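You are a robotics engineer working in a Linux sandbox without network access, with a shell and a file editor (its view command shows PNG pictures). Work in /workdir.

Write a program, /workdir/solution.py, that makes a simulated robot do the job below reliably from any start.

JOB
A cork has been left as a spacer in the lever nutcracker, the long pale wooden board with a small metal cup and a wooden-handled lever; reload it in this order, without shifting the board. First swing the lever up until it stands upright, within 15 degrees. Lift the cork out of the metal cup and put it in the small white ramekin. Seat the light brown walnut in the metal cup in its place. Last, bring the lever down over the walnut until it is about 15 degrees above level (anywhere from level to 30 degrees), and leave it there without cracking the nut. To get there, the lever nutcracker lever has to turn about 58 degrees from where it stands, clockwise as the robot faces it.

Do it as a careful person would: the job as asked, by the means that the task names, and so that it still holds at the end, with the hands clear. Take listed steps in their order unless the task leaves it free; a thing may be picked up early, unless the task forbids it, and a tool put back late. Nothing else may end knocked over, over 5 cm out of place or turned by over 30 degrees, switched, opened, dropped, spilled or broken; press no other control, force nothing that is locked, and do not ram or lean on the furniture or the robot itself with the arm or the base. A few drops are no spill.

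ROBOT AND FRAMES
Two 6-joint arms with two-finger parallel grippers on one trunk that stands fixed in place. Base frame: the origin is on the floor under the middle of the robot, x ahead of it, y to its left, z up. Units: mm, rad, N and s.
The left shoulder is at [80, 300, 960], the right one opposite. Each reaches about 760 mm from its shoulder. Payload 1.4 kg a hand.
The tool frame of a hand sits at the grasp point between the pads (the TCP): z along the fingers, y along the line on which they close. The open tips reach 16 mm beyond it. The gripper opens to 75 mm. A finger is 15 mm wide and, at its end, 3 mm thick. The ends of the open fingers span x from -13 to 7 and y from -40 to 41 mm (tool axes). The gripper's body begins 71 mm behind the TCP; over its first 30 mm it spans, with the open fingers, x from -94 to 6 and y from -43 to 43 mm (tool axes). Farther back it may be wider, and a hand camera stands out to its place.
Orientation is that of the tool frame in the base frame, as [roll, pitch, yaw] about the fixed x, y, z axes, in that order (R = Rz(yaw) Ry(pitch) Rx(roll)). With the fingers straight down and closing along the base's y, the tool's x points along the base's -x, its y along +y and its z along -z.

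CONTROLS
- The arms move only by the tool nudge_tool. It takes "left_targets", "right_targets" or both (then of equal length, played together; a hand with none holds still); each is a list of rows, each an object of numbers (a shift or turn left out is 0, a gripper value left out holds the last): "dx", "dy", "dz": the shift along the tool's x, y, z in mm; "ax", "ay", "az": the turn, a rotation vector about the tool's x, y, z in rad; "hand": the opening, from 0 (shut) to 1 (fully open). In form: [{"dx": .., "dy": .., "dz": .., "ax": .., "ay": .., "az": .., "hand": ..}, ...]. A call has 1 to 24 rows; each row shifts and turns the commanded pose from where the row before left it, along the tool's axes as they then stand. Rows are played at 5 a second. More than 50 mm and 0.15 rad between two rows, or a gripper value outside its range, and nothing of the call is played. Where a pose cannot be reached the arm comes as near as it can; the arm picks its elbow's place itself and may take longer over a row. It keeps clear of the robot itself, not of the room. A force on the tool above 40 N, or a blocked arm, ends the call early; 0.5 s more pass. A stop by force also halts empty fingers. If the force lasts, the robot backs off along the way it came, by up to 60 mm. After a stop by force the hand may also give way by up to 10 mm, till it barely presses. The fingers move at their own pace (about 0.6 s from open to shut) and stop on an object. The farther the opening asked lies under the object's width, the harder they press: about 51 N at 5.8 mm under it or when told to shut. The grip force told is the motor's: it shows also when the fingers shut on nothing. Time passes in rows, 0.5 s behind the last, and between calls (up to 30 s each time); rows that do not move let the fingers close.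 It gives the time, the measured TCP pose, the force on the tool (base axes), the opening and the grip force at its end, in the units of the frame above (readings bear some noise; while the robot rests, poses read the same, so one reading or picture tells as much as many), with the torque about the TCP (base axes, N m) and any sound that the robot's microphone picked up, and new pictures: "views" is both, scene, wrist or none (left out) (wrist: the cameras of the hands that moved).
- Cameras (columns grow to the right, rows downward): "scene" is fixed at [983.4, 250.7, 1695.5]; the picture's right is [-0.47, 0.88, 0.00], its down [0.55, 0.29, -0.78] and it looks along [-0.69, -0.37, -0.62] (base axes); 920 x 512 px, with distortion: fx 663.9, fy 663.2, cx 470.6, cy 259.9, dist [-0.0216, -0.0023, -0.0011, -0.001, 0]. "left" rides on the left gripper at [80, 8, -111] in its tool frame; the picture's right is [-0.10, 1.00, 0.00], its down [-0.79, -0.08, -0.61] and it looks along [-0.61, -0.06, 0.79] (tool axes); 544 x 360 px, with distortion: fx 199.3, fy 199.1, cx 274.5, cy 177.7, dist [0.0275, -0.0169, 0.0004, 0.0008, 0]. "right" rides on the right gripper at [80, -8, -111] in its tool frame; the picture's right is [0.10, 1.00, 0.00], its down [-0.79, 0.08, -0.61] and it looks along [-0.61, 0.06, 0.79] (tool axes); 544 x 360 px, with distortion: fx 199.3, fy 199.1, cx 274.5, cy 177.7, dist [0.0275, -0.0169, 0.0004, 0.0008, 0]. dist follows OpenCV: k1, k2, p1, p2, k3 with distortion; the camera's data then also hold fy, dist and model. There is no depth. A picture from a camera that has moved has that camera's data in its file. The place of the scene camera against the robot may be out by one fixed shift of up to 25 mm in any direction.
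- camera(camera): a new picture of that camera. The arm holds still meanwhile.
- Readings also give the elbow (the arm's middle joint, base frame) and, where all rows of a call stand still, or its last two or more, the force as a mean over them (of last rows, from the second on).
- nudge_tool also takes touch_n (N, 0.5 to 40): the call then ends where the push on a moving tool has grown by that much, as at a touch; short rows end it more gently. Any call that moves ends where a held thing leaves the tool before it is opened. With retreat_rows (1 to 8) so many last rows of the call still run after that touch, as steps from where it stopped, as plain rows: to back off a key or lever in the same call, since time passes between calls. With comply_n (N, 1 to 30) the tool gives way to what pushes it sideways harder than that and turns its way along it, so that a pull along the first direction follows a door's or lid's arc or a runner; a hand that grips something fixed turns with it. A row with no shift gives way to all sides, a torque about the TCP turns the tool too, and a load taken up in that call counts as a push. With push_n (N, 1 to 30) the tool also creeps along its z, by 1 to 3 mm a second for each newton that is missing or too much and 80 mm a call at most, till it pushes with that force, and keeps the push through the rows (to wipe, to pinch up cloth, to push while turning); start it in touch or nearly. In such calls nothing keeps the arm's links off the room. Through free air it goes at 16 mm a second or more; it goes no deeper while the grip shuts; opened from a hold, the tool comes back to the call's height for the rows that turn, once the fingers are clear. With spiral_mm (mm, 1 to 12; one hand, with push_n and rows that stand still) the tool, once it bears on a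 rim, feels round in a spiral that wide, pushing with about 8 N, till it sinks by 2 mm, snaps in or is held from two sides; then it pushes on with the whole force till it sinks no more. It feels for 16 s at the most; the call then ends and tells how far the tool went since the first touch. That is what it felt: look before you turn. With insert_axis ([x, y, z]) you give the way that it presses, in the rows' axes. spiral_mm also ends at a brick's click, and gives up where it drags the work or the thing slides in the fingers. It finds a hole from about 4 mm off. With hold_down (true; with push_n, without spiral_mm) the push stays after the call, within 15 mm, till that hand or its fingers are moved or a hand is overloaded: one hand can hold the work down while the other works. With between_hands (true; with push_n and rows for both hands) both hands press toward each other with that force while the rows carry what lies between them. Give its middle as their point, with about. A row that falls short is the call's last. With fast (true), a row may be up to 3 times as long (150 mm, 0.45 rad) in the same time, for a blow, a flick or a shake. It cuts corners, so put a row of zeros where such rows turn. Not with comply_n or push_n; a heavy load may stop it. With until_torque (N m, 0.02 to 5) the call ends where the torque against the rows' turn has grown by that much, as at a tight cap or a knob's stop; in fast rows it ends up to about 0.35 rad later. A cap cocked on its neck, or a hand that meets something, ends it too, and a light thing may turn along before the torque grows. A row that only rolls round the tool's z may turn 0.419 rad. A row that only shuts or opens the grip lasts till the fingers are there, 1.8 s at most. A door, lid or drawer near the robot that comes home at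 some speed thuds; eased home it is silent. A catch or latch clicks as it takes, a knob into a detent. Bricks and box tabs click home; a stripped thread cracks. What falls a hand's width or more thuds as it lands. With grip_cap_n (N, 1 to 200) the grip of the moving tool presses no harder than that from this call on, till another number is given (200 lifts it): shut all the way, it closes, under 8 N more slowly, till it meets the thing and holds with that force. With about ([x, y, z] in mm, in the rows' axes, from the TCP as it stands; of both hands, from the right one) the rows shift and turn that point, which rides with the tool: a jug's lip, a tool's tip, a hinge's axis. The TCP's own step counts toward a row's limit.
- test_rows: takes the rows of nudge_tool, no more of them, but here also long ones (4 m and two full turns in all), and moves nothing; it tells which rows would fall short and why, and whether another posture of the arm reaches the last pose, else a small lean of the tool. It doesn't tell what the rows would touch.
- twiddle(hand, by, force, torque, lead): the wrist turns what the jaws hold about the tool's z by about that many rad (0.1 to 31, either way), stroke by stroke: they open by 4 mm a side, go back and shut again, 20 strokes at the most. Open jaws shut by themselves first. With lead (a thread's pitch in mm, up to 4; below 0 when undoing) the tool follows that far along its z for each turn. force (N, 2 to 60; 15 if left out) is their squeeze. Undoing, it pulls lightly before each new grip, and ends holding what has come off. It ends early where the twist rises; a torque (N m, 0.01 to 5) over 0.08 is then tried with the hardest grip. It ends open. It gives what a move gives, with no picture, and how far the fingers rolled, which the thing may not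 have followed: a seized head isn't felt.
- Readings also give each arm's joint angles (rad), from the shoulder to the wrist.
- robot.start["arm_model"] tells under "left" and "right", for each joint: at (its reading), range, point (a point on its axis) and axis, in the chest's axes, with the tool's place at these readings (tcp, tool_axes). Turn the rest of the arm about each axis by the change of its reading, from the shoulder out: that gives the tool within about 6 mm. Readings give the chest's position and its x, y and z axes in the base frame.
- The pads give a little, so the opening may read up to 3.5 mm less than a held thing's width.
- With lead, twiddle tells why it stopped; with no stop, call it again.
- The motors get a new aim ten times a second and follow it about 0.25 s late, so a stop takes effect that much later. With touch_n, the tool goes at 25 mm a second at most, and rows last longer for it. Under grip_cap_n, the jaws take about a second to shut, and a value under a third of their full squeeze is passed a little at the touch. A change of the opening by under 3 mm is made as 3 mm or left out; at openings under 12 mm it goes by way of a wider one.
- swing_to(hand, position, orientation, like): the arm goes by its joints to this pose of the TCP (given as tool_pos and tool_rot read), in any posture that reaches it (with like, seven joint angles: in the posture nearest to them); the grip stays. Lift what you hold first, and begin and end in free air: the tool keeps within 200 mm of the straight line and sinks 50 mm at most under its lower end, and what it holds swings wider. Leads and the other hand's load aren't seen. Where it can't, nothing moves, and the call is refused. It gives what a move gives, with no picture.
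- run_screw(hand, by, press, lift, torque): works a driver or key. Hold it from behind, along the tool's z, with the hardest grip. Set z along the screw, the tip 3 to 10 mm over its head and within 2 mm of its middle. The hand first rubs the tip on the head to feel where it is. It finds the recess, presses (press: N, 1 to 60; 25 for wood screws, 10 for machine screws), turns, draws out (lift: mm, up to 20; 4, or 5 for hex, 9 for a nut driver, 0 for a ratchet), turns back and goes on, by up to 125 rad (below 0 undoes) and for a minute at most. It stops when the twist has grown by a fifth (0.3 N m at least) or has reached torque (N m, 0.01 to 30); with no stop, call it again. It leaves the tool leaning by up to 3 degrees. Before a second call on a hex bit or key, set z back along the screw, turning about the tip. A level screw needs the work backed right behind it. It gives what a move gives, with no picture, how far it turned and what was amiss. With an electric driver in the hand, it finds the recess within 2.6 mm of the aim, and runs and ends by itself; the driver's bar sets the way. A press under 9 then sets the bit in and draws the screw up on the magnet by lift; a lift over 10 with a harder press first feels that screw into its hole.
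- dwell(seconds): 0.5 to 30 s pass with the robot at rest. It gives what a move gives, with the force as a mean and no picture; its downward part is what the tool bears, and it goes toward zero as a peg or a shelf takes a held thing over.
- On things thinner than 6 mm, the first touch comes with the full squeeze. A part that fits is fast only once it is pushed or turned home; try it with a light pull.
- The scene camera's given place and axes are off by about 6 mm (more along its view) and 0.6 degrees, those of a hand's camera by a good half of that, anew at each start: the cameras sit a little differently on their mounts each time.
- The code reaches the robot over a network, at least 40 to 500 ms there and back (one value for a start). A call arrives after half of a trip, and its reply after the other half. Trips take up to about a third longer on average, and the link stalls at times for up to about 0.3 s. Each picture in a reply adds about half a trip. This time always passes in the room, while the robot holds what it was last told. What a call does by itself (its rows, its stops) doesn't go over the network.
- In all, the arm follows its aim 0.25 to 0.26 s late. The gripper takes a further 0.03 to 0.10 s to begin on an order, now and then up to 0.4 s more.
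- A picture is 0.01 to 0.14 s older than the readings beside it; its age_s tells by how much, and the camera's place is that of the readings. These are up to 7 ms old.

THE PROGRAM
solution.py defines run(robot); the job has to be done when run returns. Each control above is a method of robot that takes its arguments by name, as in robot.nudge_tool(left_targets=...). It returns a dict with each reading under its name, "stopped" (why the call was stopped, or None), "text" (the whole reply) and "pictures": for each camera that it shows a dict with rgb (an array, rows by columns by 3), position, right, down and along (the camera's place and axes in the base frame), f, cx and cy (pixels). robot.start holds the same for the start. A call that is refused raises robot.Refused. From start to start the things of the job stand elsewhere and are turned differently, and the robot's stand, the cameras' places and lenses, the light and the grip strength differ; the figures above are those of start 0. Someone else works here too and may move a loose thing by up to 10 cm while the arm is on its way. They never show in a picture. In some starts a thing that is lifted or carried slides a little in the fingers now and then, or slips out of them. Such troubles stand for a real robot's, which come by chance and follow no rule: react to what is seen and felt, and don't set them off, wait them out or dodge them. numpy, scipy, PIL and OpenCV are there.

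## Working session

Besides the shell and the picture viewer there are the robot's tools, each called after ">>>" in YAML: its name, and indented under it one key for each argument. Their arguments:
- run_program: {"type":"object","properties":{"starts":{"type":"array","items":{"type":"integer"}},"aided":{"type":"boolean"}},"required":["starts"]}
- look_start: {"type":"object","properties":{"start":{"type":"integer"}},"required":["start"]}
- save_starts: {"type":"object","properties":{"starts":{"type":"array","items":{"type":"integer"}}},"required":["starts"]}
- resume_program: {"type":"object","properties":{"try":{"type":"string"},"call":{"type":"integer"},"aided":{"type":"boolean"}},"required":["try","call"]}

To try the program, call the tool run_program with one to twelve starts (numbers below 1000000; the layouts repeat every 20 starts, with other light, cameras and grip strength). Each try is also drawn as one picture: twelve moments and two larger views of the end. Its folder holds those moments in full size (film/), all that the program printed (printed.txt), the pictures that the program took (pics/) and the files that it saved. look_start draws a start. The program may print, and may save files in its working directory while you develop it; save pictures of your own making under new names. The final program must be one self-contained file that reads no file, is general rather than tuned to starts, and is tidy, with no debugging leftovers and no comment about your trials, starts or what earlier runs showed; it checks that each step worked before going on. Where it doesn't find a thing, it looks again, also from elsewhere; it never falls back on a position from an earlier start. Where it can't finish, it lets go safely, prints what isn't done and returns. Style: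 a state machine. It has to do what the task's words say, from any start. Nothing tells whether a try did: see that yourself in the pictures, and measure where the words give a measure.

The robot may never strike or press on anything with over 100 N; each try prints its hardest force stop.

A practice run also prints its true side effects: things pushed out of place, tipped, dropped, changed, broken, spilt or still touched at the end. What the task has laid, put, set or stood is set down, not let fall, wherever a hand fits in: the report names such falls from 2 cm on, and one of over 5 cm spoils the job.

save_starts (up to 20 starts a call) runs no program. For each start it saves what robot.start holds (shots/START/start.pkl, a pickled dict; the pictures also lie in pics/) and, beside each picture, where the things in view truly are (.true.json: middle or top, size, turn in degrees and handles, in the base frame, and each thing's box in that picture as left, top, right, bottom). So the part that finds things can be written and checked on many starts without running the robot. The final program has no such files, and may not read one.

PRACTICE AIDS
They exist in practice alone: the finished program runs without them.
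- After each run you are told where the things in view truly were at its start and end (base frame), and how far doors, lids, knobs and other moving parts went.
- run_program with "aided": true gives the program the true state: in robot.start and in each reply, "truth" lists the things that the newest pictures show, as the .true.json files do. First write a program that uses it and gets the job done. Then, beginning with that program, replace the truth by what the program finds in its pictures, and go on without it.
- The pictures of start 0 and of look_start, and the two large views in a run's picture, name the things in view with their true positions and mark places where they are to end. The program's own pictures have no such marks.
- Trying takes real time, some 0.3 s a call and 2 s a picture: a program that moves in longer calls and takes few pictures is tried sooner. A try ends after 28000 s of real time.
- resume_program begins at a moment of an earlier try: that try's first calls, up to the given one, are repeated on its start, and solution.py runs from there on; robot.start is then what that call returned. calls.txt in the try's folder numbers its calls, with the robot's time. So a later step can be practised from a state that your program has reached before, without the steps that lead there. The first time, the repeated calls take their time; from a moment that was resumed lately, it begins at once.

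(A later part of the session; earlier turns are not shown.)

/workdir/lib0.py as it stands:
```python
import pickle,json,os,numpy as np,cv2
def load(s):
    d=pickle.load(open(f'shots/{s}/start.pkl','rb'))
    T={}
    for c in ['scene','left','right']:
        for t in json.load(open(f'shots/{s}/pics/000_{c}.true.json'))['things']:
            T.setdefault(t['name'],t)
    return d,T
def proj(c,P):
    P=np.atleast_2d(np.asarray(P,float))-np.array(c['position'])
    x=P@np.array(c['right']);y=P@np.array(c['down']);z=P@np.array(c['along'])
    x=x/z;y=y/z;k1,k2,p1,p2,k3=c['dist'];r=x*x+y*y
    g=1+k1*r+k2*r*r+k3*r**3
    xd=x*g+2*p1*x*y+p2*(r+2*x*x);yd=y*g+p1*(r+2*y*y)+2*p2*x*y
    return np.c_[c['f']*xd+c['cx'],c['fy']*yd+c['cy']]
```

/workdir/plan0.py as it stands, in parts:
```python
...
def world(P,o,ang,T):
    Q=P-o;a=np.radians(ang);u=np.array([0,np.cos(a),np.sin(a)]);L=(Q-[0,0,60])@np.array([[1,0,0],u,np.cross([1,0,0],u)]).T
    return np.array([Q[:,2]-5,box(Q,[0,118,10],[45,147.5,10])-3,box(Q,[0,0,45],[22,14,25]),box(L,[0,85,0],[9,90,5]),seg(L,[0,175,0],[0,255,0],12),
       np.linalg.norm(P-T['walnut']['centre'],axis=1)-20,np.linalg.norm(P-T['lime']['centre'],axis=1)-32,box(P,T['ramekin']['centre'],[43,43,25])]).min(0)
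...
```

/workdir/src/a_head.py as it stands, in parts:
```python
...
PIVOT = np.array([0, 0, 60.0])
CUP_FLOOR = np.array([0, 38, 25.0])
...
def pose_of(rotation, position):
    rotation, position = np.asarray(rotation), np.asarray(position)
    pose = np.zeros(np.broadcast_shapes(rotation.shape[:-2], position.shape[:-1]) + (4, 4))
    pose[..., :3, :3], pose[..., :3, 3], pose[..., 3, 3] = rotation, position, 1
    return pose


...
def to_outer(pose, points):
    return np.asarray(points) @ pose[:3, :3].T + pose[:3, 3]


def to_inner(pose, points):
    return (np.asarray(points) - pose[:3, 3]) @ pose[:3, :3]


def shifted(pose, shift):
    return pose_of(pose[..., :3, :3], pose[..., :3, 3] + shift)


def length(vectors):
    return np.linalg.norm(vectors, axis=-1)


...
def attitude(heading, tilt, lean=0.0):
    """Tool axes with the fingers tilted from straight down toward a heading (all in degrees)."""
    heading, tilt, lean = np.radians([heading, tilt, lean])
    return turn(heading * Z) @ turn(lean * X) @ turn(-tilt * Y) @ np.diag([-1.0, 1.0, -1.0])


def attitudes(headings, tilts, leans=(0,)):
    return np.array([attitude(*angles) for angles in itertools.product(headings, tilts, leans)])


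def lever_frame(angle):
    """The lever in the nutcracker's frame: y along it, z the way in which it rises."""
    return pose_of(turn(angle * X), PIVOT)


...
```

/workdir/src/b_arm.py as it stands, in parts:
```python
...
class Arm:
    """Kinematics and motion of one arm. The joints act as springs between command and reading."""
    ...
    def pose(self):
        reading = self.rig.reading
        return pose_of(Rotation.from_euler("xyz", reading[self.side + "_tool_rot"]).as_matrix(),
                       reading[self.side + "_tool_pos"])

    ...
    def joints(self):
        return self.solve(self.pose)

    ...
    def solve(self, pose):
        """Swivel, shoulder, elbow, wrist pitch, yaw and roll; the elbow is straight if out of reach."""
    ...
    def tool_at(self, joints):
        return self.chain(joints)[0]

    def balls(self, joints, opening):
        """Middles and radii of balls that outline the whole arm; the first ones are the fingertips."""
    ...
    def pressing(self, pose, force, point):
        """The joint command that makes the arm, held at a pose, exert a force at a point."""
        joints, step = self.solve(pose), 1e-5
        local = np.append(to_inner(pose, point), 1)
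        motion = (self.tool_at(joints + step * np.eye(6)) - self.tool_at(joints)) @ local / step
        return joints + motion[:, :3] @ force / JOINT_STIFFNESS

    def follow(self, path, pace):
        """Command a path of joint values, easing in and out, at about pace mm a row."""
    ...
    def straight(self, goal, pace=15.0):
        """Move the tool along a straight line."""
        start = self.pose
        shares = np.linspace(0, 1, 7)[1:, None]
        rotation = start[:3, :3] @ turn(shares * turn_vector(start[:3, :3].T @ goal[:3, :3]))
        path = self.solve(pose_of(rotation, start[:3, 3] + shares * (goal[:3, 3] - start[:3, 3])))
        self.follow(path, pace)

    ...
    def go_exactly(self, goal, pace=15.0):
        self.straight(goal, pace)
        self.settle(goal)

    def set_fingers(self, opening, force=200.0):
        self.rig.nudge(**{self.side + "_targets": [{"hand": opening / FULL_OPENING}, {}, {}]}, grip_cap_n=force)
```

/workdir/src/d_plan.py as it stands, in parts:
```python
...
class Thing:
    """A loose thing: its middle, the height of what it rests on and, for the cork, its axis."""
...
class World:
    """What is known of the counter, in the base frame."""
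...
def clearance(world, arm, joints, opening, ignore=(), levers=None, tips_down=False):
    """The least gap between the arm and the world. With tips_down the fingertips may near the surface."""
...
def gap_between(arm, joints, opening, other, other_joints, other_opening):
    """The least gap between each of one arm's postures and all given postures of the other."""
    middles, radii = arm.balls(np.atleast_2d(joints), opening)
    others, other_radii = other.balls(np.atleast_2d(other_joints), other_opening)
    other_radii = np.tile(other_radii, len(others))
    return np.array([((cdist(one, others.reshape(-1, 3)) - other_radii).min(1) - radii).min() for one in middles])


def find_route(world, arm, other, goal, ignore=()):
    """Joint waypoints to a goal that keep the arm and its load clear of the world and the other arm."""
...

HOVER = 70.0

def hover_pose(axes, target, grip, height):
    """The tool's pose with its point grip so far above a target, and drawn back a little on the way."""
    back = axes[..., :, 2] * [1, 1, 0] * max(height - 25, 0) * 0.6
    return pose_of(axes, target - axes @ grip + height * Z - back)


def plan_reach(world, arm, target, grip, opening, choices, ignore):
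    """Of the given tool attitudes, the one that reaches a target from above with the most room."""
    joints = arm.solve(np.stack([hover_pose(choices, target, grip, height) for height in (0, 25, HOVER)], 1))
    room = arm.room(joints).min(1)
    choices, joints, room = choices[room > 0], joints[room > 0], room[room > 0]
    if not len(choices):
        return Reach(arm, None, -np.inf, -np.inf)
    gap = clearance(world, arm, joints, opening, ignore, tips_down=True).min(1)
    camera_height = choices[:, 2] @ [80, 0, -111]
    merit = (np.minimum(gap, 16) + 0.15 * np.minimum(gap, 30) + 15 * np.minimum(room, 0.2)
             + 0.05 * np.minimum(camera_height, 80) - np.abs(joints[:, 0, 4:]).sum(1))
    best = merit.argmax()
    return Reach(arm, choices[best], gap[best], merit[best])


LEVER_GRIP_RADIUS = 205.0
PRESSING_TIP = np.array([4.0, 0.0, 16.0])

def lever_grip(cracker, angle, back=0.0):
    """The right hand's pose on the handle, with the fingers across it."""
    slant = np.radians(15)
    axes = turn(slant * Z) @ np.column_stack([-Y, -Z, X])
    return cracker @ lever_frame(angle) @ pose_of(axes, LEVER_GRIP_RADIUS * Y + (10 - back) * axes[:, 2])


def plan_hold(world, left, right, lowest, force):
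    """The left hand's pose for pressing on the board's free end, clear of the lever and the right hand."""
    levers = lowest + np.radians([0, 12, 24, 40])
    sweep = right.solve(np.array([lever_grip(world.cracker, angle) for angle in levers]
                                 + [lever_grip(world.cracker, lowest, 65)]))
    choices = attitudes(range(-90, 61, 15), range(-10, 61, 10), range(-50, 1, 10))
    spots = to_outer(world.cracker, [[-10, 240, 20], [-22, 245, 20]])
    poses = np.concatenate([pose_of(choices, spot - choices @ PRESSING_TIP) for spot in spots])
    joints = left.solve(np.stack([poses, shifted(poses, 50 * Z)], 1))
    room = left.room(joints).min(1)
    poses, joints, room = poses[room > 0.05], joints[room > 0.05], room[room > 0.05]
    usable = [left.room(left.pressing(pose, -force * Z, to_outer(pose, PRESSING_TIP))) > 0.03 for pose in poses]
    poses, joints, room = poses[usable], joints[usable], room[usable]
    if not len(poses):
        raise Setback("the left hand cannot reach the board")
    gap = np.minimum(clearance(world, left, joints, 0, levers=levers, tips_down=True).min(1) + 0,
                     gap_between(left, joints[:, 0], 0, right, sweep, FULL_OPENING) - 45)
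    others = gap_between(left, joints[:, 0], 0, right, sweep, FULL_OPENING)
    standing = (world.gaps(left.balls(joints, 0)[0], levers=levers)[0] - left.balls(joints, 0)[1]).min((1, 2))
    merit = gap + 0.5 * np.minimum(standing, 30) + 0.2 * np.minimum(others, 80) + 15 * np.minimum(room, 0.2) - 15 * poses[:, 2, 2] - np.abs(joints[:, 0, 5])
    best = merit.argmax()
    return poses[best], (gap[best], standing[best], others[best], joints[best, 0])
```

```bash
cd /workdir; python3 - <<'E'
s=open('src/d_plan.py').read()
s=s.replace("LEVER_GRIP_RADIUS = 205.0","LEVER_GRIP_RADIUS = 190.0").replace("slant = np.radians(15)","slant = np.radians(25)")
a=s.index("    gap = np.minimum(clearance(world, left, joints, 0, levers")
s=s[:a]+'''    middles, radii = left.balls(joints, 0)
    standing = (world.gaps(middles, levers=levers)[0] - radii).min((1, 2))
    overall = clearance(world, left, joints, 0, levers=levers, tips_down=True).min(1)
    others = gap_between(left, joints[:, 0], 0, right, sweep, HANDLE_OPENING)
    gaps = np.array([standing, overall + 12, others - 20])
    merit = (-5 * np.log(np.exp(-gaps / 5).sum(0)) + 15 * np.minimum(room, 0.2)
             - 15 * poses[:, 2, 2] - np.abs(joints[:, 0, 5]))
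    best = merit.argmax()
    return poses[best], (overall[best], standing[best], others[best], joints[best, 0])


'''
s=s.replace("PRESSING_TIP =","HANDLE_OPENING = 56.0\nPRESSING_TIP =")
s=s.replace("[[-10, 240, 20], [-22, 245, 20]]","[[0, 242, 20], [-20, 242, 20], [-10, 225, 20]]")
open('src/d_plan.py','w').write(s)
E
python3 t_plan.py | cut -d'|' -f1
cat > collect.py <<'E'
import pickle,time
np.set_printoptions(suppress=True,precision=1,linewidth=200)
class Rig:
    def __init__(s,robot):
        s.robot=robot;s.reading=robot.start;s.left=Arm(s,'left');s.right=Arm(s,'right');s.T={t['name']:t for t in robot.start['truth']};s.out=[]
    def nudge(s,**kw):
        s.reading=s.robot.nudge_tool(**kw); s.T.update({t['name']:t for t in s.reading['truth']}); return s.reading
    def snap(s,tag,arms,views='wrist'):
        r=s.nudge(**{a.side+'_targets':[{}] for a in arms},views=views); s.out.append((tag,dict(r),dict(s.T))); pickle.dump(s.out[-1],open('data.pkl','ab'))
def run(robot):
    log=open('log.txt','w')
    g=Rig(robot);L,R=g.left,g.right;T=g.T;oth={L:R,R:L}
    w=World();w.cracker=pose_of(np.eye(3),np.array(T['lever nutcracker lever']['pivot'])-PIVOT);w.lever=np.radians(30)
    w.things={n:Thing(np.array(T[n]['centre'])) for n in ['ramekin','walnut']};w.clutter=[(np.array(T['lime']['centre']),32)]
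    def travel(a,P): a.follow(find_route(w,a,oth[a],a.solve(P)),45)
    home={a:pose_of(attitude(-a.sign*25,35),[330,a.sign*220,1150]) for a in (L,R)}
    for a in (L,R):
        P=a.pose;a.straight(shifted(P,max(0,1010-P[2,3])*Z),40)
    for t in (85,65):
        for a in (L,R): travel(a,pose_of(attitude(0,t),[380,300*a.sign,1200]))
        g.snap('calib',(L,R))
    for a in (L,R): travel(a,home[a])
    g.snap('home',(L,R),'both')
    P,i=plan_hold(w,L,R,w.lever,25);L.set_fingers(0);travel(L,shifted(P,50*Z));g.snap('hold',(L,))
    L.straight(shifted(P,10*Z));tip=to_outer(P,PRESSING_TIP)
    L.follow([L.pressing(P,-f*Z,tip) for f in (0,3,6,12,18,25)],10)
    print('hold',L.pose[:3,3]-P[:3,3],g.reading['left_contact_force'],file=log)
    R.set_fingers(HANDLE_OPENING);travel(R,lever_grip(w.cracker,w.lever,65));g.snap('prelever',(L,R));R.go_exactly(lever_grip(w.cracker,w.lever));R.set_fingers(0)
    rel=np.linalg.inv(w.cracker@lever_frame(w.lever))@R.pose
    def ang():
        p=to_inner(w.cracker,R.pose[:3,3])-PIVOT;return np.arctan2(p[2],p[1])-np.arctan2(rel[2,3],rel[1,3])
    def cmd(a,f):
        F=w.cracker@lever_frame(a);return R.pressing(F@rel,f*F[:3,2],to_outer(F,230*Y))
    def rep(b,f): print(f"{np.degrees(b):.0f} f{f:.1f} read {np.degrees(ang()):.1f} true",T['lever nutcracker lever']['now'],T['lever nutcracker lever']['pivot'],g.reading['right_contact_force'],R.opening,file=log,flush=True)
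    a0=ang()
    for f in (3,6,8,10,12,14,16,18,20,22):
        R.follow([cmd(a0,f)],10);rep(a0,f)
        if ang()>a0+.12: break
    for i in range(8):
        b=min(ang()+.2,1.63);R.follow([cmd(x,f) for x in np.linspace(a0,b,4)[1:]],10);rep(b,f);a0=b;f+=(b-ang())*20
        if abs(ang()-1.63)<.03: break
    R.follow([cmd(ang(),0)],10);R.set_fingers(HANDLE_OPENING);rep(b,0);w.lever=ang();R.straight(lever_grip(w.cracker,w.lever,65))
    g.snap('postlever',(L,R))
    L.follow([L.pressing(P,-f*Z,tip) for f in (18,12,6,0)],12);L.straight(shifted(P,50*Z))
    for a in (R,L): travel(a,home[a]);a.set_fingers(0)
    g.snap('home2',(L,R),'both');w.things={n:Thing(np.array(T[n]['centre'])) for n in ['ramekin','walnut']}
    cup=to_outer(w.cracker,CUP_FLOOR);A=attitudes(range(-120,121,10),range(-10,60,4));B=attitudes(range(50,121,10),range(-10,20,5),(-20,-30))
    for a in (L,R):
        for tag,tg,op,ch,ig in [('cork',cup+35*Z,34,A,()),('side',cup+35*Z,34,B,()),('ramekin',w.things['ramekin'].middle+18*Z,22,attitudes(range(-90,91,10),[52]),()),('walnut',w.things['walnut'].middle,52,A,('walnut',))]:
            c=plan_reach(w,a,tg,np.array([0,0,8.]),op,ch,ig);print(tag,a.side,c.gap,file=log)
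            if c.gap<-3 or (tag,a.side) in [('side','left'),('ramekin','right')]: continue
            a.set_fingers(op);travel(a,hover_pose(c.axes,tg,8*Z,70));g.snap(tag,(a,))
            a.go_exactly(hover_pose(c.axes,tg,8*Z,32));print('  settle',a.pose[:3,3]-hover_pose(c.axes,tg,8*Z,32)[:3,3],file=log);g.snap(tag,(a,));a.straight(hover_pose(c.axes,tg,8*Z,70))
        travel(a,home[a])
E
cat src/a_head.py src/b_arm.py src/d_plan.py collect.py > solution.py
```

```text
0 hold z[ 0.2  -0.74 -0.64] g12 s17 o43 lev 0.32 
1 hold z[ 0.41 -0.66 -0.63] g11 s25 o38 lev 0.28 
2 hold z[ 0.23 -0.74 -0.63] g11 s20 o44 lev 0.30 
3 hold z[ 0.32 -0.56 -0.77] g11 s11 o32 lev 0.29 
4 hold z[ 0.33 -0.57 -0.75] g10 s10 o30 lev 0.30 
6 hold z[ 0.32 -0.56 -0.77] g11 s11 o32 lev 0.31 
7 hold z[ 0.33 -0.57 -0.75] g10 s10 o30 lev 0.31 
8 hold z[ 0.32 -0.56 -0.77] g11 s11 o32 lev 0.32 
9 hold z[ 0.23 -0.74 -0.63] g11 s21 o44 lev 0.28 
10 hold z[ 0.23 -0.74 -0.63] g11 s21 o44 lev 0.31 
11 hold z[ 0.17 -0.62 -0.77] g9 s9 o37 lev 0.28 
12 hold z[ 0.2  -0.74 -0.64] g12 s14 o43 lev 0.31 
13 hold z[ 0.36 -0.68 -0.63] g11 s12 o46 lev 0.32 
14 hold z[ 0.17 -0.64 -0.75] g11 s13 o39 lev 0.20 
15 hold z[ 0.34 -0.6  -0.72] g6 s6 o39 lev 0.28 
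16 hold z[ 0.33 -0.57 -0.75] g10 s10 o30 lev 0.28 
17 hold z[ 0.53 -0.57 -0.63] g11 s22 o27 lev 0.44 
18 hold z[ 0.41 -0.66 -0.63] g11 s22 o38 lev 0.26 
19 hold z[ 0.41 -0.66 -0.63] g11 s25 o38 lev 0.29 
```

>>> run_program:
  starts: [1,7,17]
  aided: true

```text
start 1: the program ran to its end; ended at 170 s after 105 calls; force stops 0; side effects: none; picture: runs/008_start1/film.png
truly, at the start (base frame, mm): lever nutcracker lever middle [560.0, 86.0, 1046.0], turned to -30.0 degrees (shut -95.0, open 6.0); bottle cork middle [560.0, -8.0, 955.0], turned 90.0 degrees; ramekin middle [646.0, 284.0, 933.0], turned 170.0 degrees; walnut middle [475.0, 32.0, 924.0], turned -92.0 degrees; nutcracker cup top [560.0, -8.0, 935.0], turned 180.0 degrees; lime middle [520.0, -300.0, 933.0], turned 90.0 degrees; top baking drawer middle [587.0, 450.0, 781.0], slid to 0.0 (shut 0.0, open 430.0); lever nutcracker middle [560.0, 72.0, 945.0], turned 180.0 degrees; bench cloth middle [498.0, 622.0, 911.0], its own corners [[607.0, 529.0, 911.0], [592.0, 726.0, 911.0], [394.0, 712.0, 911.0], [409.0, 515.0, 911.0]], 100% lying open; juice glass middle [690.0, -310.0, 953.0], turned 90.0 degrees; kitchen scale tare button middle [684.0, 395.0, 929.0], slid to -0.0 (shut 0.0, open 2.0); third baking drawer middle [586.0, 450.0, 636.0], slid to 0.0 (shut 0.0, open 430.0); medium mixing bowl middle [552.0, -327.0, 557.0], turned -94.0 degrees; bowl cupboard right door middle [390.0, -499.0, 511.0], turned to 0.0 degrees (shut 0.0, open 95.0); bowl cupboard left door middle [390.0, -101.0, 511.0], turned to 0.0 degrees (shut 0.0, open 95.0)
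truly, at the end (base frame, mm): lever nutcracker lever middle [560.0, -59.0, 1122.0], turned to -94.8 degrees (shut -95.0, open 6.0); bottle cork middle [560.0, -8.0, 955.0], turned 90.0 degrees; ramekin middle [646.0, 284.0, 933.0], turned 170.0 degrees; walnut middle [475.0, 32.0, 924.0], turned -92.0 degrees; nutcracker cup top [560.0, -8.0, 935.0], turned -180.0 degrees; lime middle [520.0, -300.0, 933.0], turned 90.0 degrees; lever nutcracker middle [560.0, 72.0, 945.0], turned -180.0 degrees; juice glass middle [690.0, -310.0, 953.0], turned 90.0 degrees
truly, parts that move: lever nutcracker lever turns from -95 (shut) to 6 (open) degrees: -30 at the start, -94.8 to -29.8 on the way, -94.8 at the end; top baking drawer slides from 0 (shut) to 430 (open) mm: 0 at the start, 0 to 0 on the way, 0 at the end; kitchen scale tare button slides from 0 (shut) to 2 (open) mm: -0 at the start, -0 to -0 on the way, -0 at the end; third baking drawer slides from 0 (shut) to 430 (open) mm: 0 at the start, 0 to 0 on the way, 0 at the end; bowl cupboard right door turns from 0 (shut) to 95 (open) degrees: 0 at the start, 0 to 0 on the way, 0 at the end; bowl cupboard left door turns from 0 (shut) to 95 (open) degrees: 0 at the start, 0 to 0 on the way, 0 at the end; hand coffee mill crank turns from 0 (shut) to 360 (open) degrees: -0 at the start, -0 to -0 on the way, -0 at the end

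start 7: the program ran to its end; ended at 174 s after 91 calls; force stops 0; side effects: none; picture: runs/008_start7/film.png
truly, at the start (base frame, mm): lever nutcracker lever middle [560.0, -62.0, 1046.0], turned to -30.0 degrees (shut -95.0, open 6.0); bottle cork middle [560.0, -156.0, 955.0], turned 90.0 degrees; ramekin middle [548.0, 149.0, 933.0], turned 61.0 degrees; walnut middle [422.0, -182.0, 924.0], turned 63.0 degrees; nutcracker cup top [560.0, -156.0, 935.0], turned -180.0 degrees; lime middle [520.0, -448.0, 933.0], turned 90.0 degrees; top baking drawer middle [587.0, 450.0, 781.0], slid to 0.0 (shut 0.0, open 430.0); lever nutcracker middle [560.0, -76.0, 945.0], turned -180.0 degrees; bench cloth middle [498.0, 622.0, 911.0], its own corners [[607.0, 529.0, 911.0], [592.0, 726.0, 911.0], [394.0, 712.0, 911.0], [409.0, 515.0, 911.0]], 100% lying open; kitchen scale tare button middle [684.0, 395.0, 929.0], slid to -0.0 (shut 0.0, open 2.0); third baking drawer middle [586.0, 450.0, 636.0], slid to 0.0 (shut 0.0, open 430.0); medium mixing bowl middle [552.0, -327.0, 557.0], turned -94.0 degrees; juice glass middle [690.0, -458.0, 953.0], turned 90.0 degrees; bowl cupboard left door middle [390.0, -101.0, 511.0], turned to 0.0 degrees (shut 0.0, open 95.0); bowl cupboard right door middle [390.0, -499.0, 511.0], turned to 0.0 degrees (shut 0.0, open 95.0)
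truly, at the end (base frame, mm): lever nutcracker lever middle [562.0, -204.0, 1122.0], turned to -93.6 degrees (shut -95.0, open 6.0); bottle cork middle [562.0, -156.0, 955.0], turned 90.0 degrees; ramekin middle [548.0, 149.0, 933.0], turned 61.0 degrees; walnut middle [422.0, -182.0, 924.0], turned 63.0 degrees; nutcracker cup top [562.0, -156.0, 935.0], turned -180.0 degrees; lever nutcracker middle [561.0, -76.0, 945.0], turned -180.0 degrees; lime middle [520.0, -448.0, 933.0], turned 90.0 degrees; kitchen scale tare button middle [684.0, 395.0, 929.0], slid to -0.0 (shut 0.0, open 2.0)
truly, parts that move: lever nutcracker lever turns from -95 (shut) to 6 (open) degrees: -30 at the start, -93.6 to -29.8 on the way, -93.6 at the end; top baking drawer slides from 0 (shut) to 430 (open) mm: 0 at the start, 0 to 0 on the way, 0 at the end; kitchen scale tare button slides from 0 (shut) to 2 (open) mm: -0 at the start, -0 to -0 on the way, -0 at the end; third baking drawer slides from 0 (shut) to 430 (open) mm: 0 at the start, 0 to 0 on the way, 0 at the end; bowl cupboard left door turns from 0 (shut) to 95 (open) degrees: 0 at the start, 0 to 0 on the way, 0 at the end; bowl cupboard right door turns from 0 (shut) to 95 (open) degrees: 0 at the start, 0 to 0 on the way, 0 at the end; hand coffee mill crank turns from 0 (shut) to 360 (open) degrees: -0 at the start, -0 to -0 on the way, -0 at the end; lever orange press lever turns from -80 (shut) to 16 (open) degrees: -80 at the start, -80 to -80 on the way, -80 at the end

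start 17: the program crashed; ended at 43 s after 17 calls; force stops 0; side effects: nutcracker is still touched; picture: runs/008_start17/film.png
truly, at the start (base frame, mm): lever nutcracker lever middle [660.0, -62.0, 1046.0], turned to -30.0 degrees (shut -95.0, open 6.0); bottle cork middle [660.0, -156.0, 955.0], turned 90.0 degrees; ramekin middle [578.0, 213.0, 933.0], turned -138.0 degrees; walnut middle [570.0, -296.0, 924.0], turned -124.0 degrees; nutcracker cup top [660.0, -156.0, 935.0], turned 180.0 degrees; lime middle [620.0, -448.0, 933.0], turned 90.0 degrees; top baking drawer middle [687.0, 450.0, 781.0], slid to 0.0 (shut 0.0, open 430.0); lever nutcracker middle [660.0, -76.0, 945.0], turned 180.0 degrees; bench cloth middle [598.0, 622.0, 911.0], its own corners [[707.0, 529.0, 911.0], [692.0, 726.0, 911.0], [494.0, 712.0, 911.0], [509.0, 515.0, 911.0]], 100% lying open; kitchen scale tare button middle [784.0, 395.0, 929.0], slid to -0.0 (shut 0.0, open 2.0); third baking drawer middle [686.0, 450.0, 636.0], slid to 0.0 (shut 0.0, open 430.0); medium mixing bowl middle [652.0, -327.0, 557.0], turned -94.0 degrees; juice glass middle [790.0, -458.0, 953.0], turned 90.0 degrees; bowl cupboard right door middle [490.0, -499.0, 511.0], turned to 0.0 degrees (shut 0.0, open 95.0); bowl cupboard left door middle [490.0, -101.0, 511.0], turned to 0.0 degrees (shut 0.0, open 95.0)
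truly, at the end (base frame, mm): lever nutcracker lever middle [660.0, -62.0, 1046.0], turned to -29.9 degrees (shut -95.0, open 6.0); bottle cork middle [660.0, -156.0, 955.0], turned 90.0 degrees; ramekin middle [578.0, 213.0, 933.0], turned -138.0 degrees; walnut middle [570.0, -296.0, 924.0], turned -124.0 degrees; nutcracker cup top [660.0, -156.0, 935.0], turned -180.0 degrees; lever nutcracker middle [660.0, -75.0, 945.0], turned -180.0 degrees; coffee mill drawer middle [878.0, 230.0, 950.0], turned -90.0 degrees; hand coffee mill middle [900.0, 230.0, 995.0], turned -90.0 degrees; hand coffee mill crank middle [901.0, 160.0, 1108.0], turned to -0.0 degrees (shut 0.0, open 360.0); half orange middle [910.0, -178.0, 935.0], turned 90.0 degrees; small plastic board middle [950.0, -178.0, 913.0], turned 90.0 degrees; half orange middle [995.0, -178.0, 935.0], turned 90.0 degrees; lime middle [620.0, -448.0, 933.0], turned 90.0 degrees; top baking drawer middle [687.0, 450.0, 781.0], slid to 0.0 (shut 0.0, open 430.0); kitchen scale middle [870.0, 450.0, 919.0], turned -90.0 degrees
truly, parts that move: lever nutcracker lever turns from -95 (shut) to 6 (open) degrees: -30 at the start, -30 to -29.9 on the way, -29.9 at the end; top baking drawer slides from 0 (shut) to 430 (open) mm: 0 at the start, 0 to 0 on the way, 0 at the end; kitchen scale tare button slides from 0 (shut) to 2 (open) mm: -0 at the start, -0 to -0 on the way, -0 at the end; third baking drawer slides from 0 (shut) to 430 (open) mm: 0 at the start, 0 to 0 on the way, 0 at the end; bowl cupboard right door turns from 0 (shut) to 95 (open) degrees: 0 at the start, 0 to 0 on the way, 0 at the end; bowl cupboard left door turns from 0 (shut) to 95 (open) degrees: 0 at the start, 0 to 0 on the way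, 0 at the end; hand coffee mill crank turns from 0 (shut) to 360 (open) degrees: -0 at the start, -0 to -0 on the way, -0 at the end
Traceback (most recent call last):
  File "solution.py", line 451, in run
    L.follow([L.pressing(P,-f*Z,tip) for f in (0,3,6,12,18,25)],10)
    ~~~~~~~~^^^^^^^^^^^^^^^^^^^^^^^^^^^^^^^^^^^^^^^^^^^^^^^^^^^^^^^
  File "solution.py", line 229, in follow
    raise Setback(f"the {self.side} arm was held up ({reply['stopped'] or reply['text']})")
<run_path>.Setback: the left arm was held up (stopped in row 5 (left hand): the arm was blocked (hand on something outside); the commanded pose is now the measured one)
```

```bash
cd /workdir; cat runs/008_start1/log.txt runs/008_start7/log.txt; tail -4 runs/008_start17/calls.txt; sed -n 14,19p runs/008_start7/calls.txt
```

```text
hold [ 0.8 -0.   0.9] [0.4, -0.6, 24.2]
30 f3.0 read 30.6 true -30.0 [560.0, -46.0, 970.0] [1.0, 1.1, -2.3] 23.2
30 f6.0 read 31.1 true -30.0 [560.0, -46.0, 970.0] [-2.1, -1.7, -5.7] 23.2
30 f8.0 read 31.6 true -30.3 [560.0, -46.0, 970.0] [-0.7, 1.9, -6.4] 23.2
30 f10.0 read 33.7 true -32.3 [560.0, -46.0, 970.0] [-3.0, 1.1, -7.3] 23.2
30 f12.0 read 36.4 true -34.8 [560.0, -46.0, 970.0] [-3.9, 0.2, -8.0] 23.2
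30 f14.0 read 40.1 true -38.2 [560.0, -46.0, 970.0] [-0.7, 5.3, -11.8] 23.2
52 f14.0 read 61.7 true -59.5 [560.0, -46.0, 970.0] [-1.2, 8.5, -8.3] 23.2
73 f10.5 read 78.8 true -76.4 [560.0, -46.0, 970.0] [-0.7, 9.4, -3.7] 23.2
90 f8.5 read 96.3 true -93.6 [560.0, -46.0, 970.0] [1.3, 8.1, -2.9] 23.2
93 f6.4 read 97.2 true -94.6 [560.0, -46.0, 970.0] [0.8, 6.2, -1.7] 23.2
93 f5.1 read 97.0 true -94.6 [560.0, -46.0, 970.0] [1.5, 4.9, -1.3] 23.2
93 f3.8 read 96.8 true -94.7 [560.0, -46.0, 970.0] [-2.4, 1.5, -2.2] 23.2
93 f2.6 read 96.6 true -94.7 [560.0, -46.0, 970.0] [0.4, 3.1, -0.4] 23.2
93 f1.5 read 96.5 true -94.7 [560.0, -46.0, 970.0] [-1.0, 0.9, -0.4] 23.2
93 f0.0 read 96.3 true -94.7 [560.0, -46.0, 970.0] [-0.6, -0.2, 0.3] 56.2
cork left 8.868428879106318
  settle [ 0.2  0.2 -0.8]
side left 12.256818217311263
ramekin left 7.881451066550957
  settle [ 0.  -0.4 -0. ]
walnut left 17.960283009554473
  settle [ 0.2  0.1 -1. ]
cork right 1.9629571053170771
  settle [-1.1 -3.1  0.6]
side right -inf
ramekin right -inf
walnut right 17.571796769724415
  settle [-1.1 -2.4  1. ]
hold [-1.6  1.7 -4.3] [-4.0, 1.0, 21.0]
30 f3.0 read 30.5 true -29.9 [560.0, -194.0, 970.0] [2.3, 1.2, -2.2] 23.2
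30 f6.0 read 30.9 true -29.9 [560.0, -194.0, 970.0] [-1.2, 2.9, -5.0] 23.2
30 f8.0 read 31.3 true -30.1 [560.0, -194.0, 970.0] [-1.1, 3.2, -5.7] 23.2
30 f10.0 read 32.7 true -31.3 [560.0, -194.0, 970.0] [-1.3, 4.7, -7.9] 23.2
30 f12.0 read 35.5 true -33.8 [560.0, -194.0, 970.0] [-1.2, 6.2, -11.6] 23.2
30 f14.0 read 38.6 true -36.7 [560.0, -194.0, 970.0] [-3.4, 3.0, -10.0] 23.2
50 f14.0 read 59.1 true -56.8 [561.0, -194.0, 970.0] [0.8, 7.6, -9.0] 23.2
71 f10.8 read 76.7 true -74.4 [562.0, -194.0, 970.0] [1.4, 8.3, -4.5] 23.2
88 f8.7 read 94.2 true -91.9 [562.0, -194.0, 970.0] [3.4, 6.7, -2.1] 23.2
88 f0.0 read 94.2 true -93.3 [562.0, -194.0, 970.0] [-0.2, 0.5, -0.9] 56.2
cork left -inf
side left -inf
ramekin left 7.8814510665510085
  settle [ 0.2  1.2 -1.6]
walnut left 17.370927151669093
  settle [ 0.2  1.3 -1.8]
cork right 3.0076180282196674
  settle [ 0.2  0.7 -0.5]
side right 17.0
  settle [ 0.3 -0.2  0.2]
ramekin right -inf
walnut right 18.544180920594613
  settle [ 0.1 -0.1 -0.8]
14 32.5 s nudge_tool
15 34.6 s nudge_tool
16 40.4 s nudge_tool
17 42.9 s nudge_tool
14 29.8 s nudge_tool
15 31.7 s nudge_tool
16 37.0 s nudge_tool
17 38.6 s nudge_tool
18 42.8 s nudge_tool
19 43.8 s nudge_tool
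```

```bash
cd /workdir; cat > t2.py <<'E'
from lib0 import load
for f in ['a_head','b_arm','d_plan']: exec(open(f'src/{f}.py').read())
np.set_printoptions(suppress=True,precision=3,linewidth=200)
class Rig: pass
for s in (1,7,17,6,0,8,13):
    d,T=load(s);rig=Rig();rig.reading=d;L,R=Arm(rig,'left'),Arm(rig,'right')
    w=World();w.cracker=pose_of(np.eye(3),np.array(T['lever nutcracker lever']['pivot'])-PIVOT);w.lever=np.radians(30)
    w.things={n:Thing(np.array(T[n]['centre'])) for n in ['ramekin','walnut']};w.clutter=[(np.array(T['lime']['centre']),32)]
    P,i=plan_hold(w,L,R,np.radians(30),25);q=L.pressing(P,-25*Z,to_outer(P,PRESSING_TIP))
    print(s,L.solve(P),q-L.solve(P),length(L.tool_at(q)[:3,3]-P[:3,3]))
E
python3 t2.py
cat >> lib0.py <<'E'
def shots(path):
    f=open(path+'/data.pkl','rb');o=[]
    while True:
        try:o.append(pickle.load(f))
        except EOFError:return o
def sheet(ims,cols,name='v/z.png'):
    ims=list(ims)
    while len(ims)%cols: ims.append(ims[0]*0)
    cv2.imwrite(name,np.vstack([np.hstack(ims[i:i+cols]) for i in range(0,len(ims),cols)]))
E
python3 -c "
from lib0 import *
ims=[]
for run,tags in [('008_start1',None),('008_start7',('side',))]:
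  for tag,r,T in shots('runs/'+run):
    for h,c in r['pictures'].items():
        if h=='scene' or (tags and tag not in tags): continue
        im=cv2.resize(c['rgb'][:,:,::-1],(380,252),interpolation=cv2.INTER_AREA);cv2.putText(im,tag+' '+h,(5,15),0,.5,(0,255,255));ims.append(im)
sheet(ims,5)
"
```

```text
1 [ 0.045  0.748  1.129  0.828 -0.75  -0.061] [0.    0.148 0.092 0.108 0.287 0.077] 136.90158368674875
7 [-0.308  0.774  1.039  0.723 -0.422 -0.323] [0.    0.166 0.109 0.24  0.182 0.06 ] 165.10810624471102
17 [-0.242  0.887  1.078  0.183 -0.443 -0.559] [0.    0.195 0.131 0.422 0.138 0.077] 245.95600638660667
6 [-0.423  0.84   0.986  0.58  -0.462 -0.275] [0.    0.178 0.117 0.303 0.172 0.06 ] 192.35136406899645
0 [-0.354  0.851  0.963  0.693 -0.465 -0.637] [0.    0.173 0.111 0.255 0.216 0.077] 179.54247017985523
8 [-0.344  0.749  1.132  0.672 -0.435 -0.803] [0.    0.165 0.109 0.243 0.225 0.077] 171.27702392102685
13 [-0.295  0.823  1.     0.75  -0.462 -0.758] [-0.     0.168  0.107  0.226  0.234  0.077] 169.96949098383033
```

View /workdir/v/z.png

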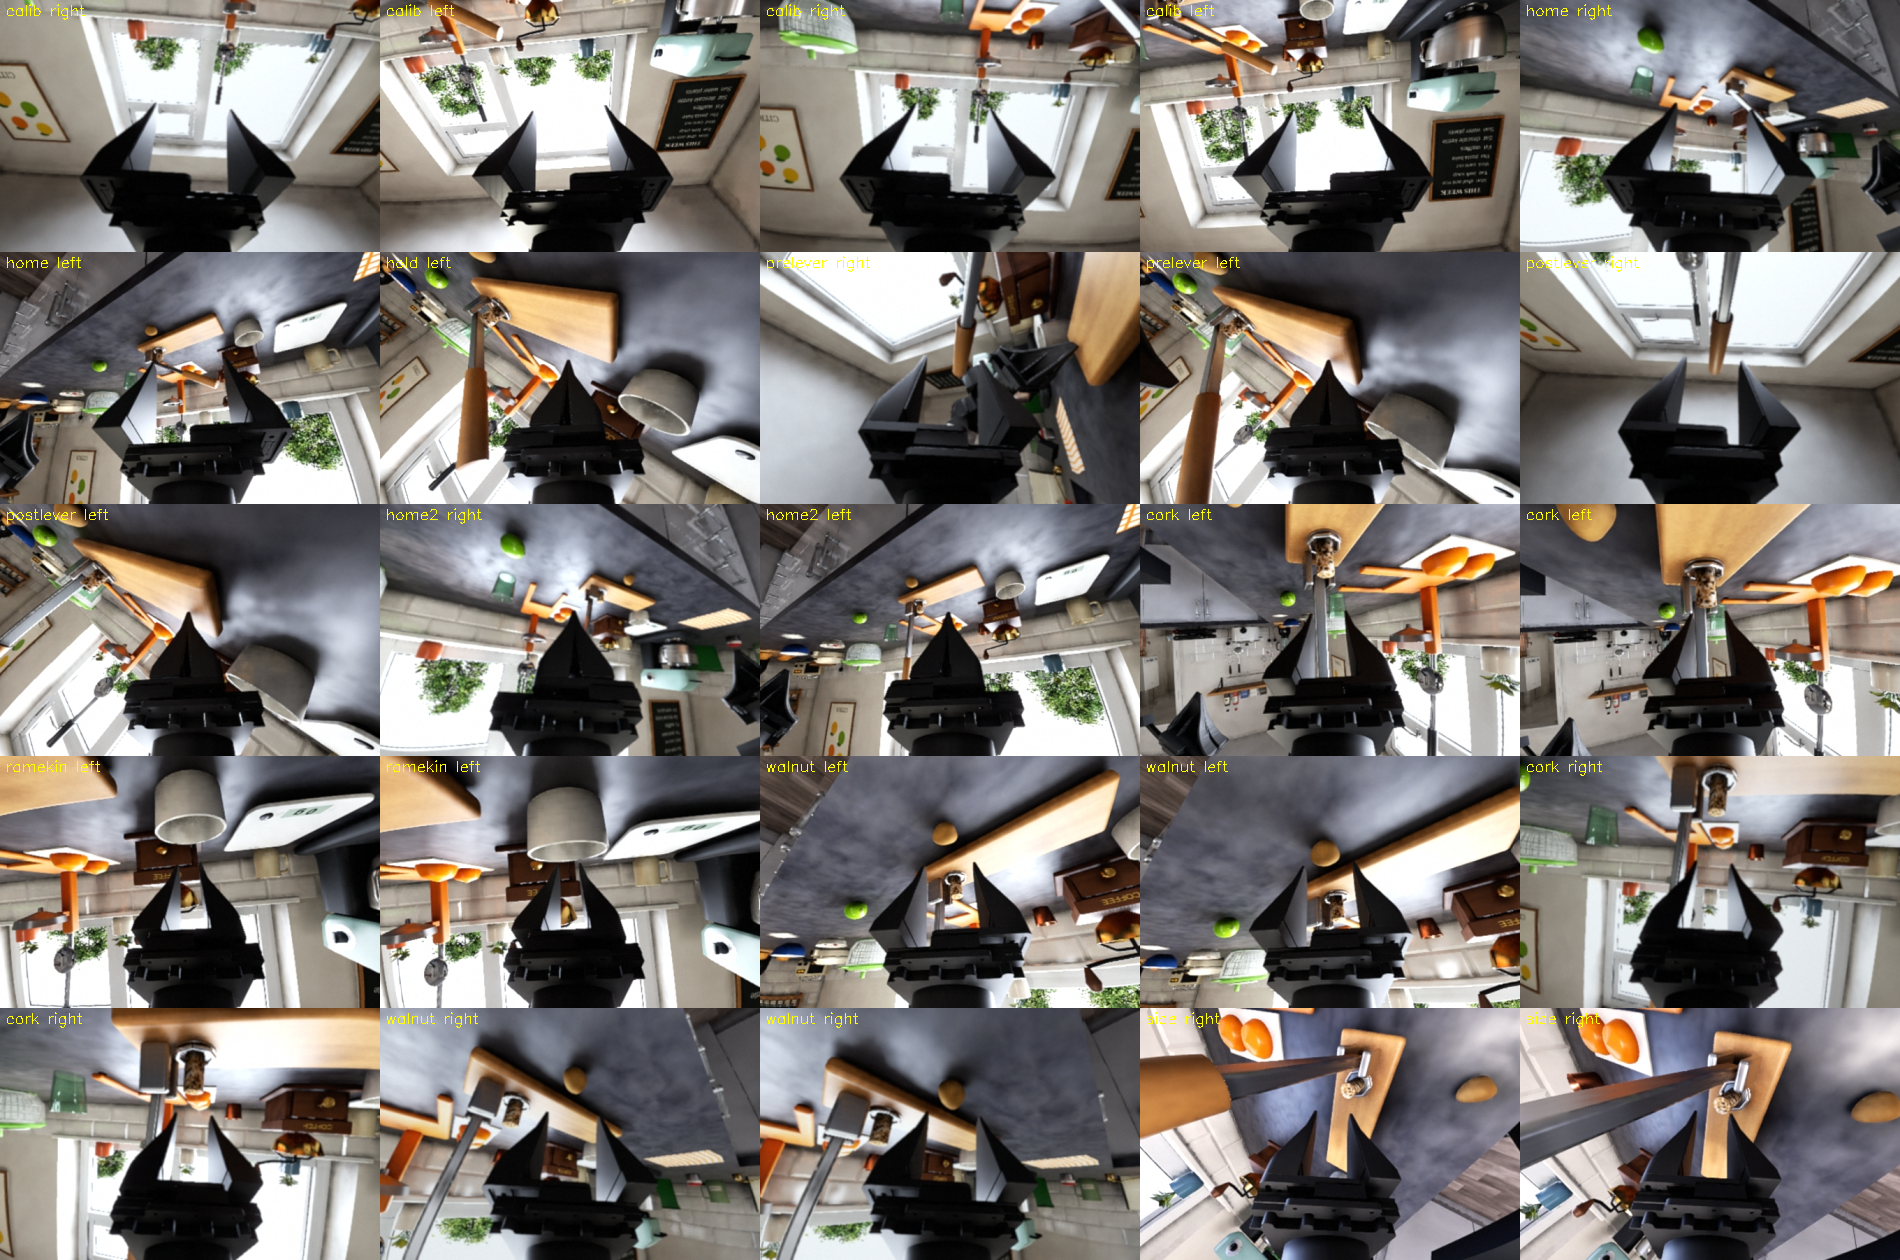

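```bash
cd /workdir
python3 - <<'E'
s=open('src/d_plan.py').read()
a=s.index("HOVER = 70.0");b=s.index("def plan_reach")
s=s[:a]+'''def approach(axes, target, grip, rise):
    """Tool poses from the one with its point grip on a target, up by rise and then back to see it."""
    back = axes[..., :, 2] * [1, 1, 0]
    return np.stack([pose_of(axes, target - axes @ grip + up * Z - away * back)
                     for up, away in ((0, 0), (rise, 0), (rise + 14, 40), (rise + 42, 95))], -3)


'''+s[b:]
s=s.replace("opening, choices, ignore):","opening, choices, ignore, rise=18):").replace("np.stack([hover_pose(choices, target, grip, height) for height in (0, 25, HOVER)], 1)","approach(choices, target, grip, rise)")
open('src/d_plan.py','w').write(s)
s=open('collect.py').read()
a=s.index("            a.set_fingers(op)")
s=s[:a]+'''            P=approach(c.axes,tg,8*Z,rise)
            a.set_fingers(op);travel(a,P[3]);g.snap(tag,(a,))
            a.go_exactly(P[2]);print('  settle',a.pose[:3,3]-P[2][:3,3],(a.joints-a.solve(P[2]))*1000,a.lead_up*1000,a.lead_down*1000,file=log);g.snap(tag,(a,));a.straight(P[3])
        travel(a,home[a])
'''
s=s.replace("c=plan_reach(w,a,tg,np.array([0,0,8.]),op,ch,ig)","rise=48 if tag=='ramekin' else 18;c=plan_reach(w,a,tg,np.array([0,0,8.]),op,ch,ig,rise)")
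s=s.replace("    L.follow([L.pressing(P,-f*Z,tip) for f in (0,3,6,12,18,25)],10)","    k=min(1,0.3/np.abs(L.pressing(P,-25*Z,tip)-L.solve(P)).max());L.follow([L.pressing(P,-k*f*Z,tip) for f in (0,3,6,12,18,25)],10)")
s=s.replace("if abs(ang()-1.63)<.03","if ang()>1.6").replace("(3,6,8,10,12,14,16,18,20,22)","(8,10,12,14,16,18,20,22)").replace("a0+.12","a0+.07")
open('collect.py','w').write(s)
E
cat src/a_head.py src/b_arm.py src/d_plan.py collect.py > solution.py
```

```text
(no output)
```

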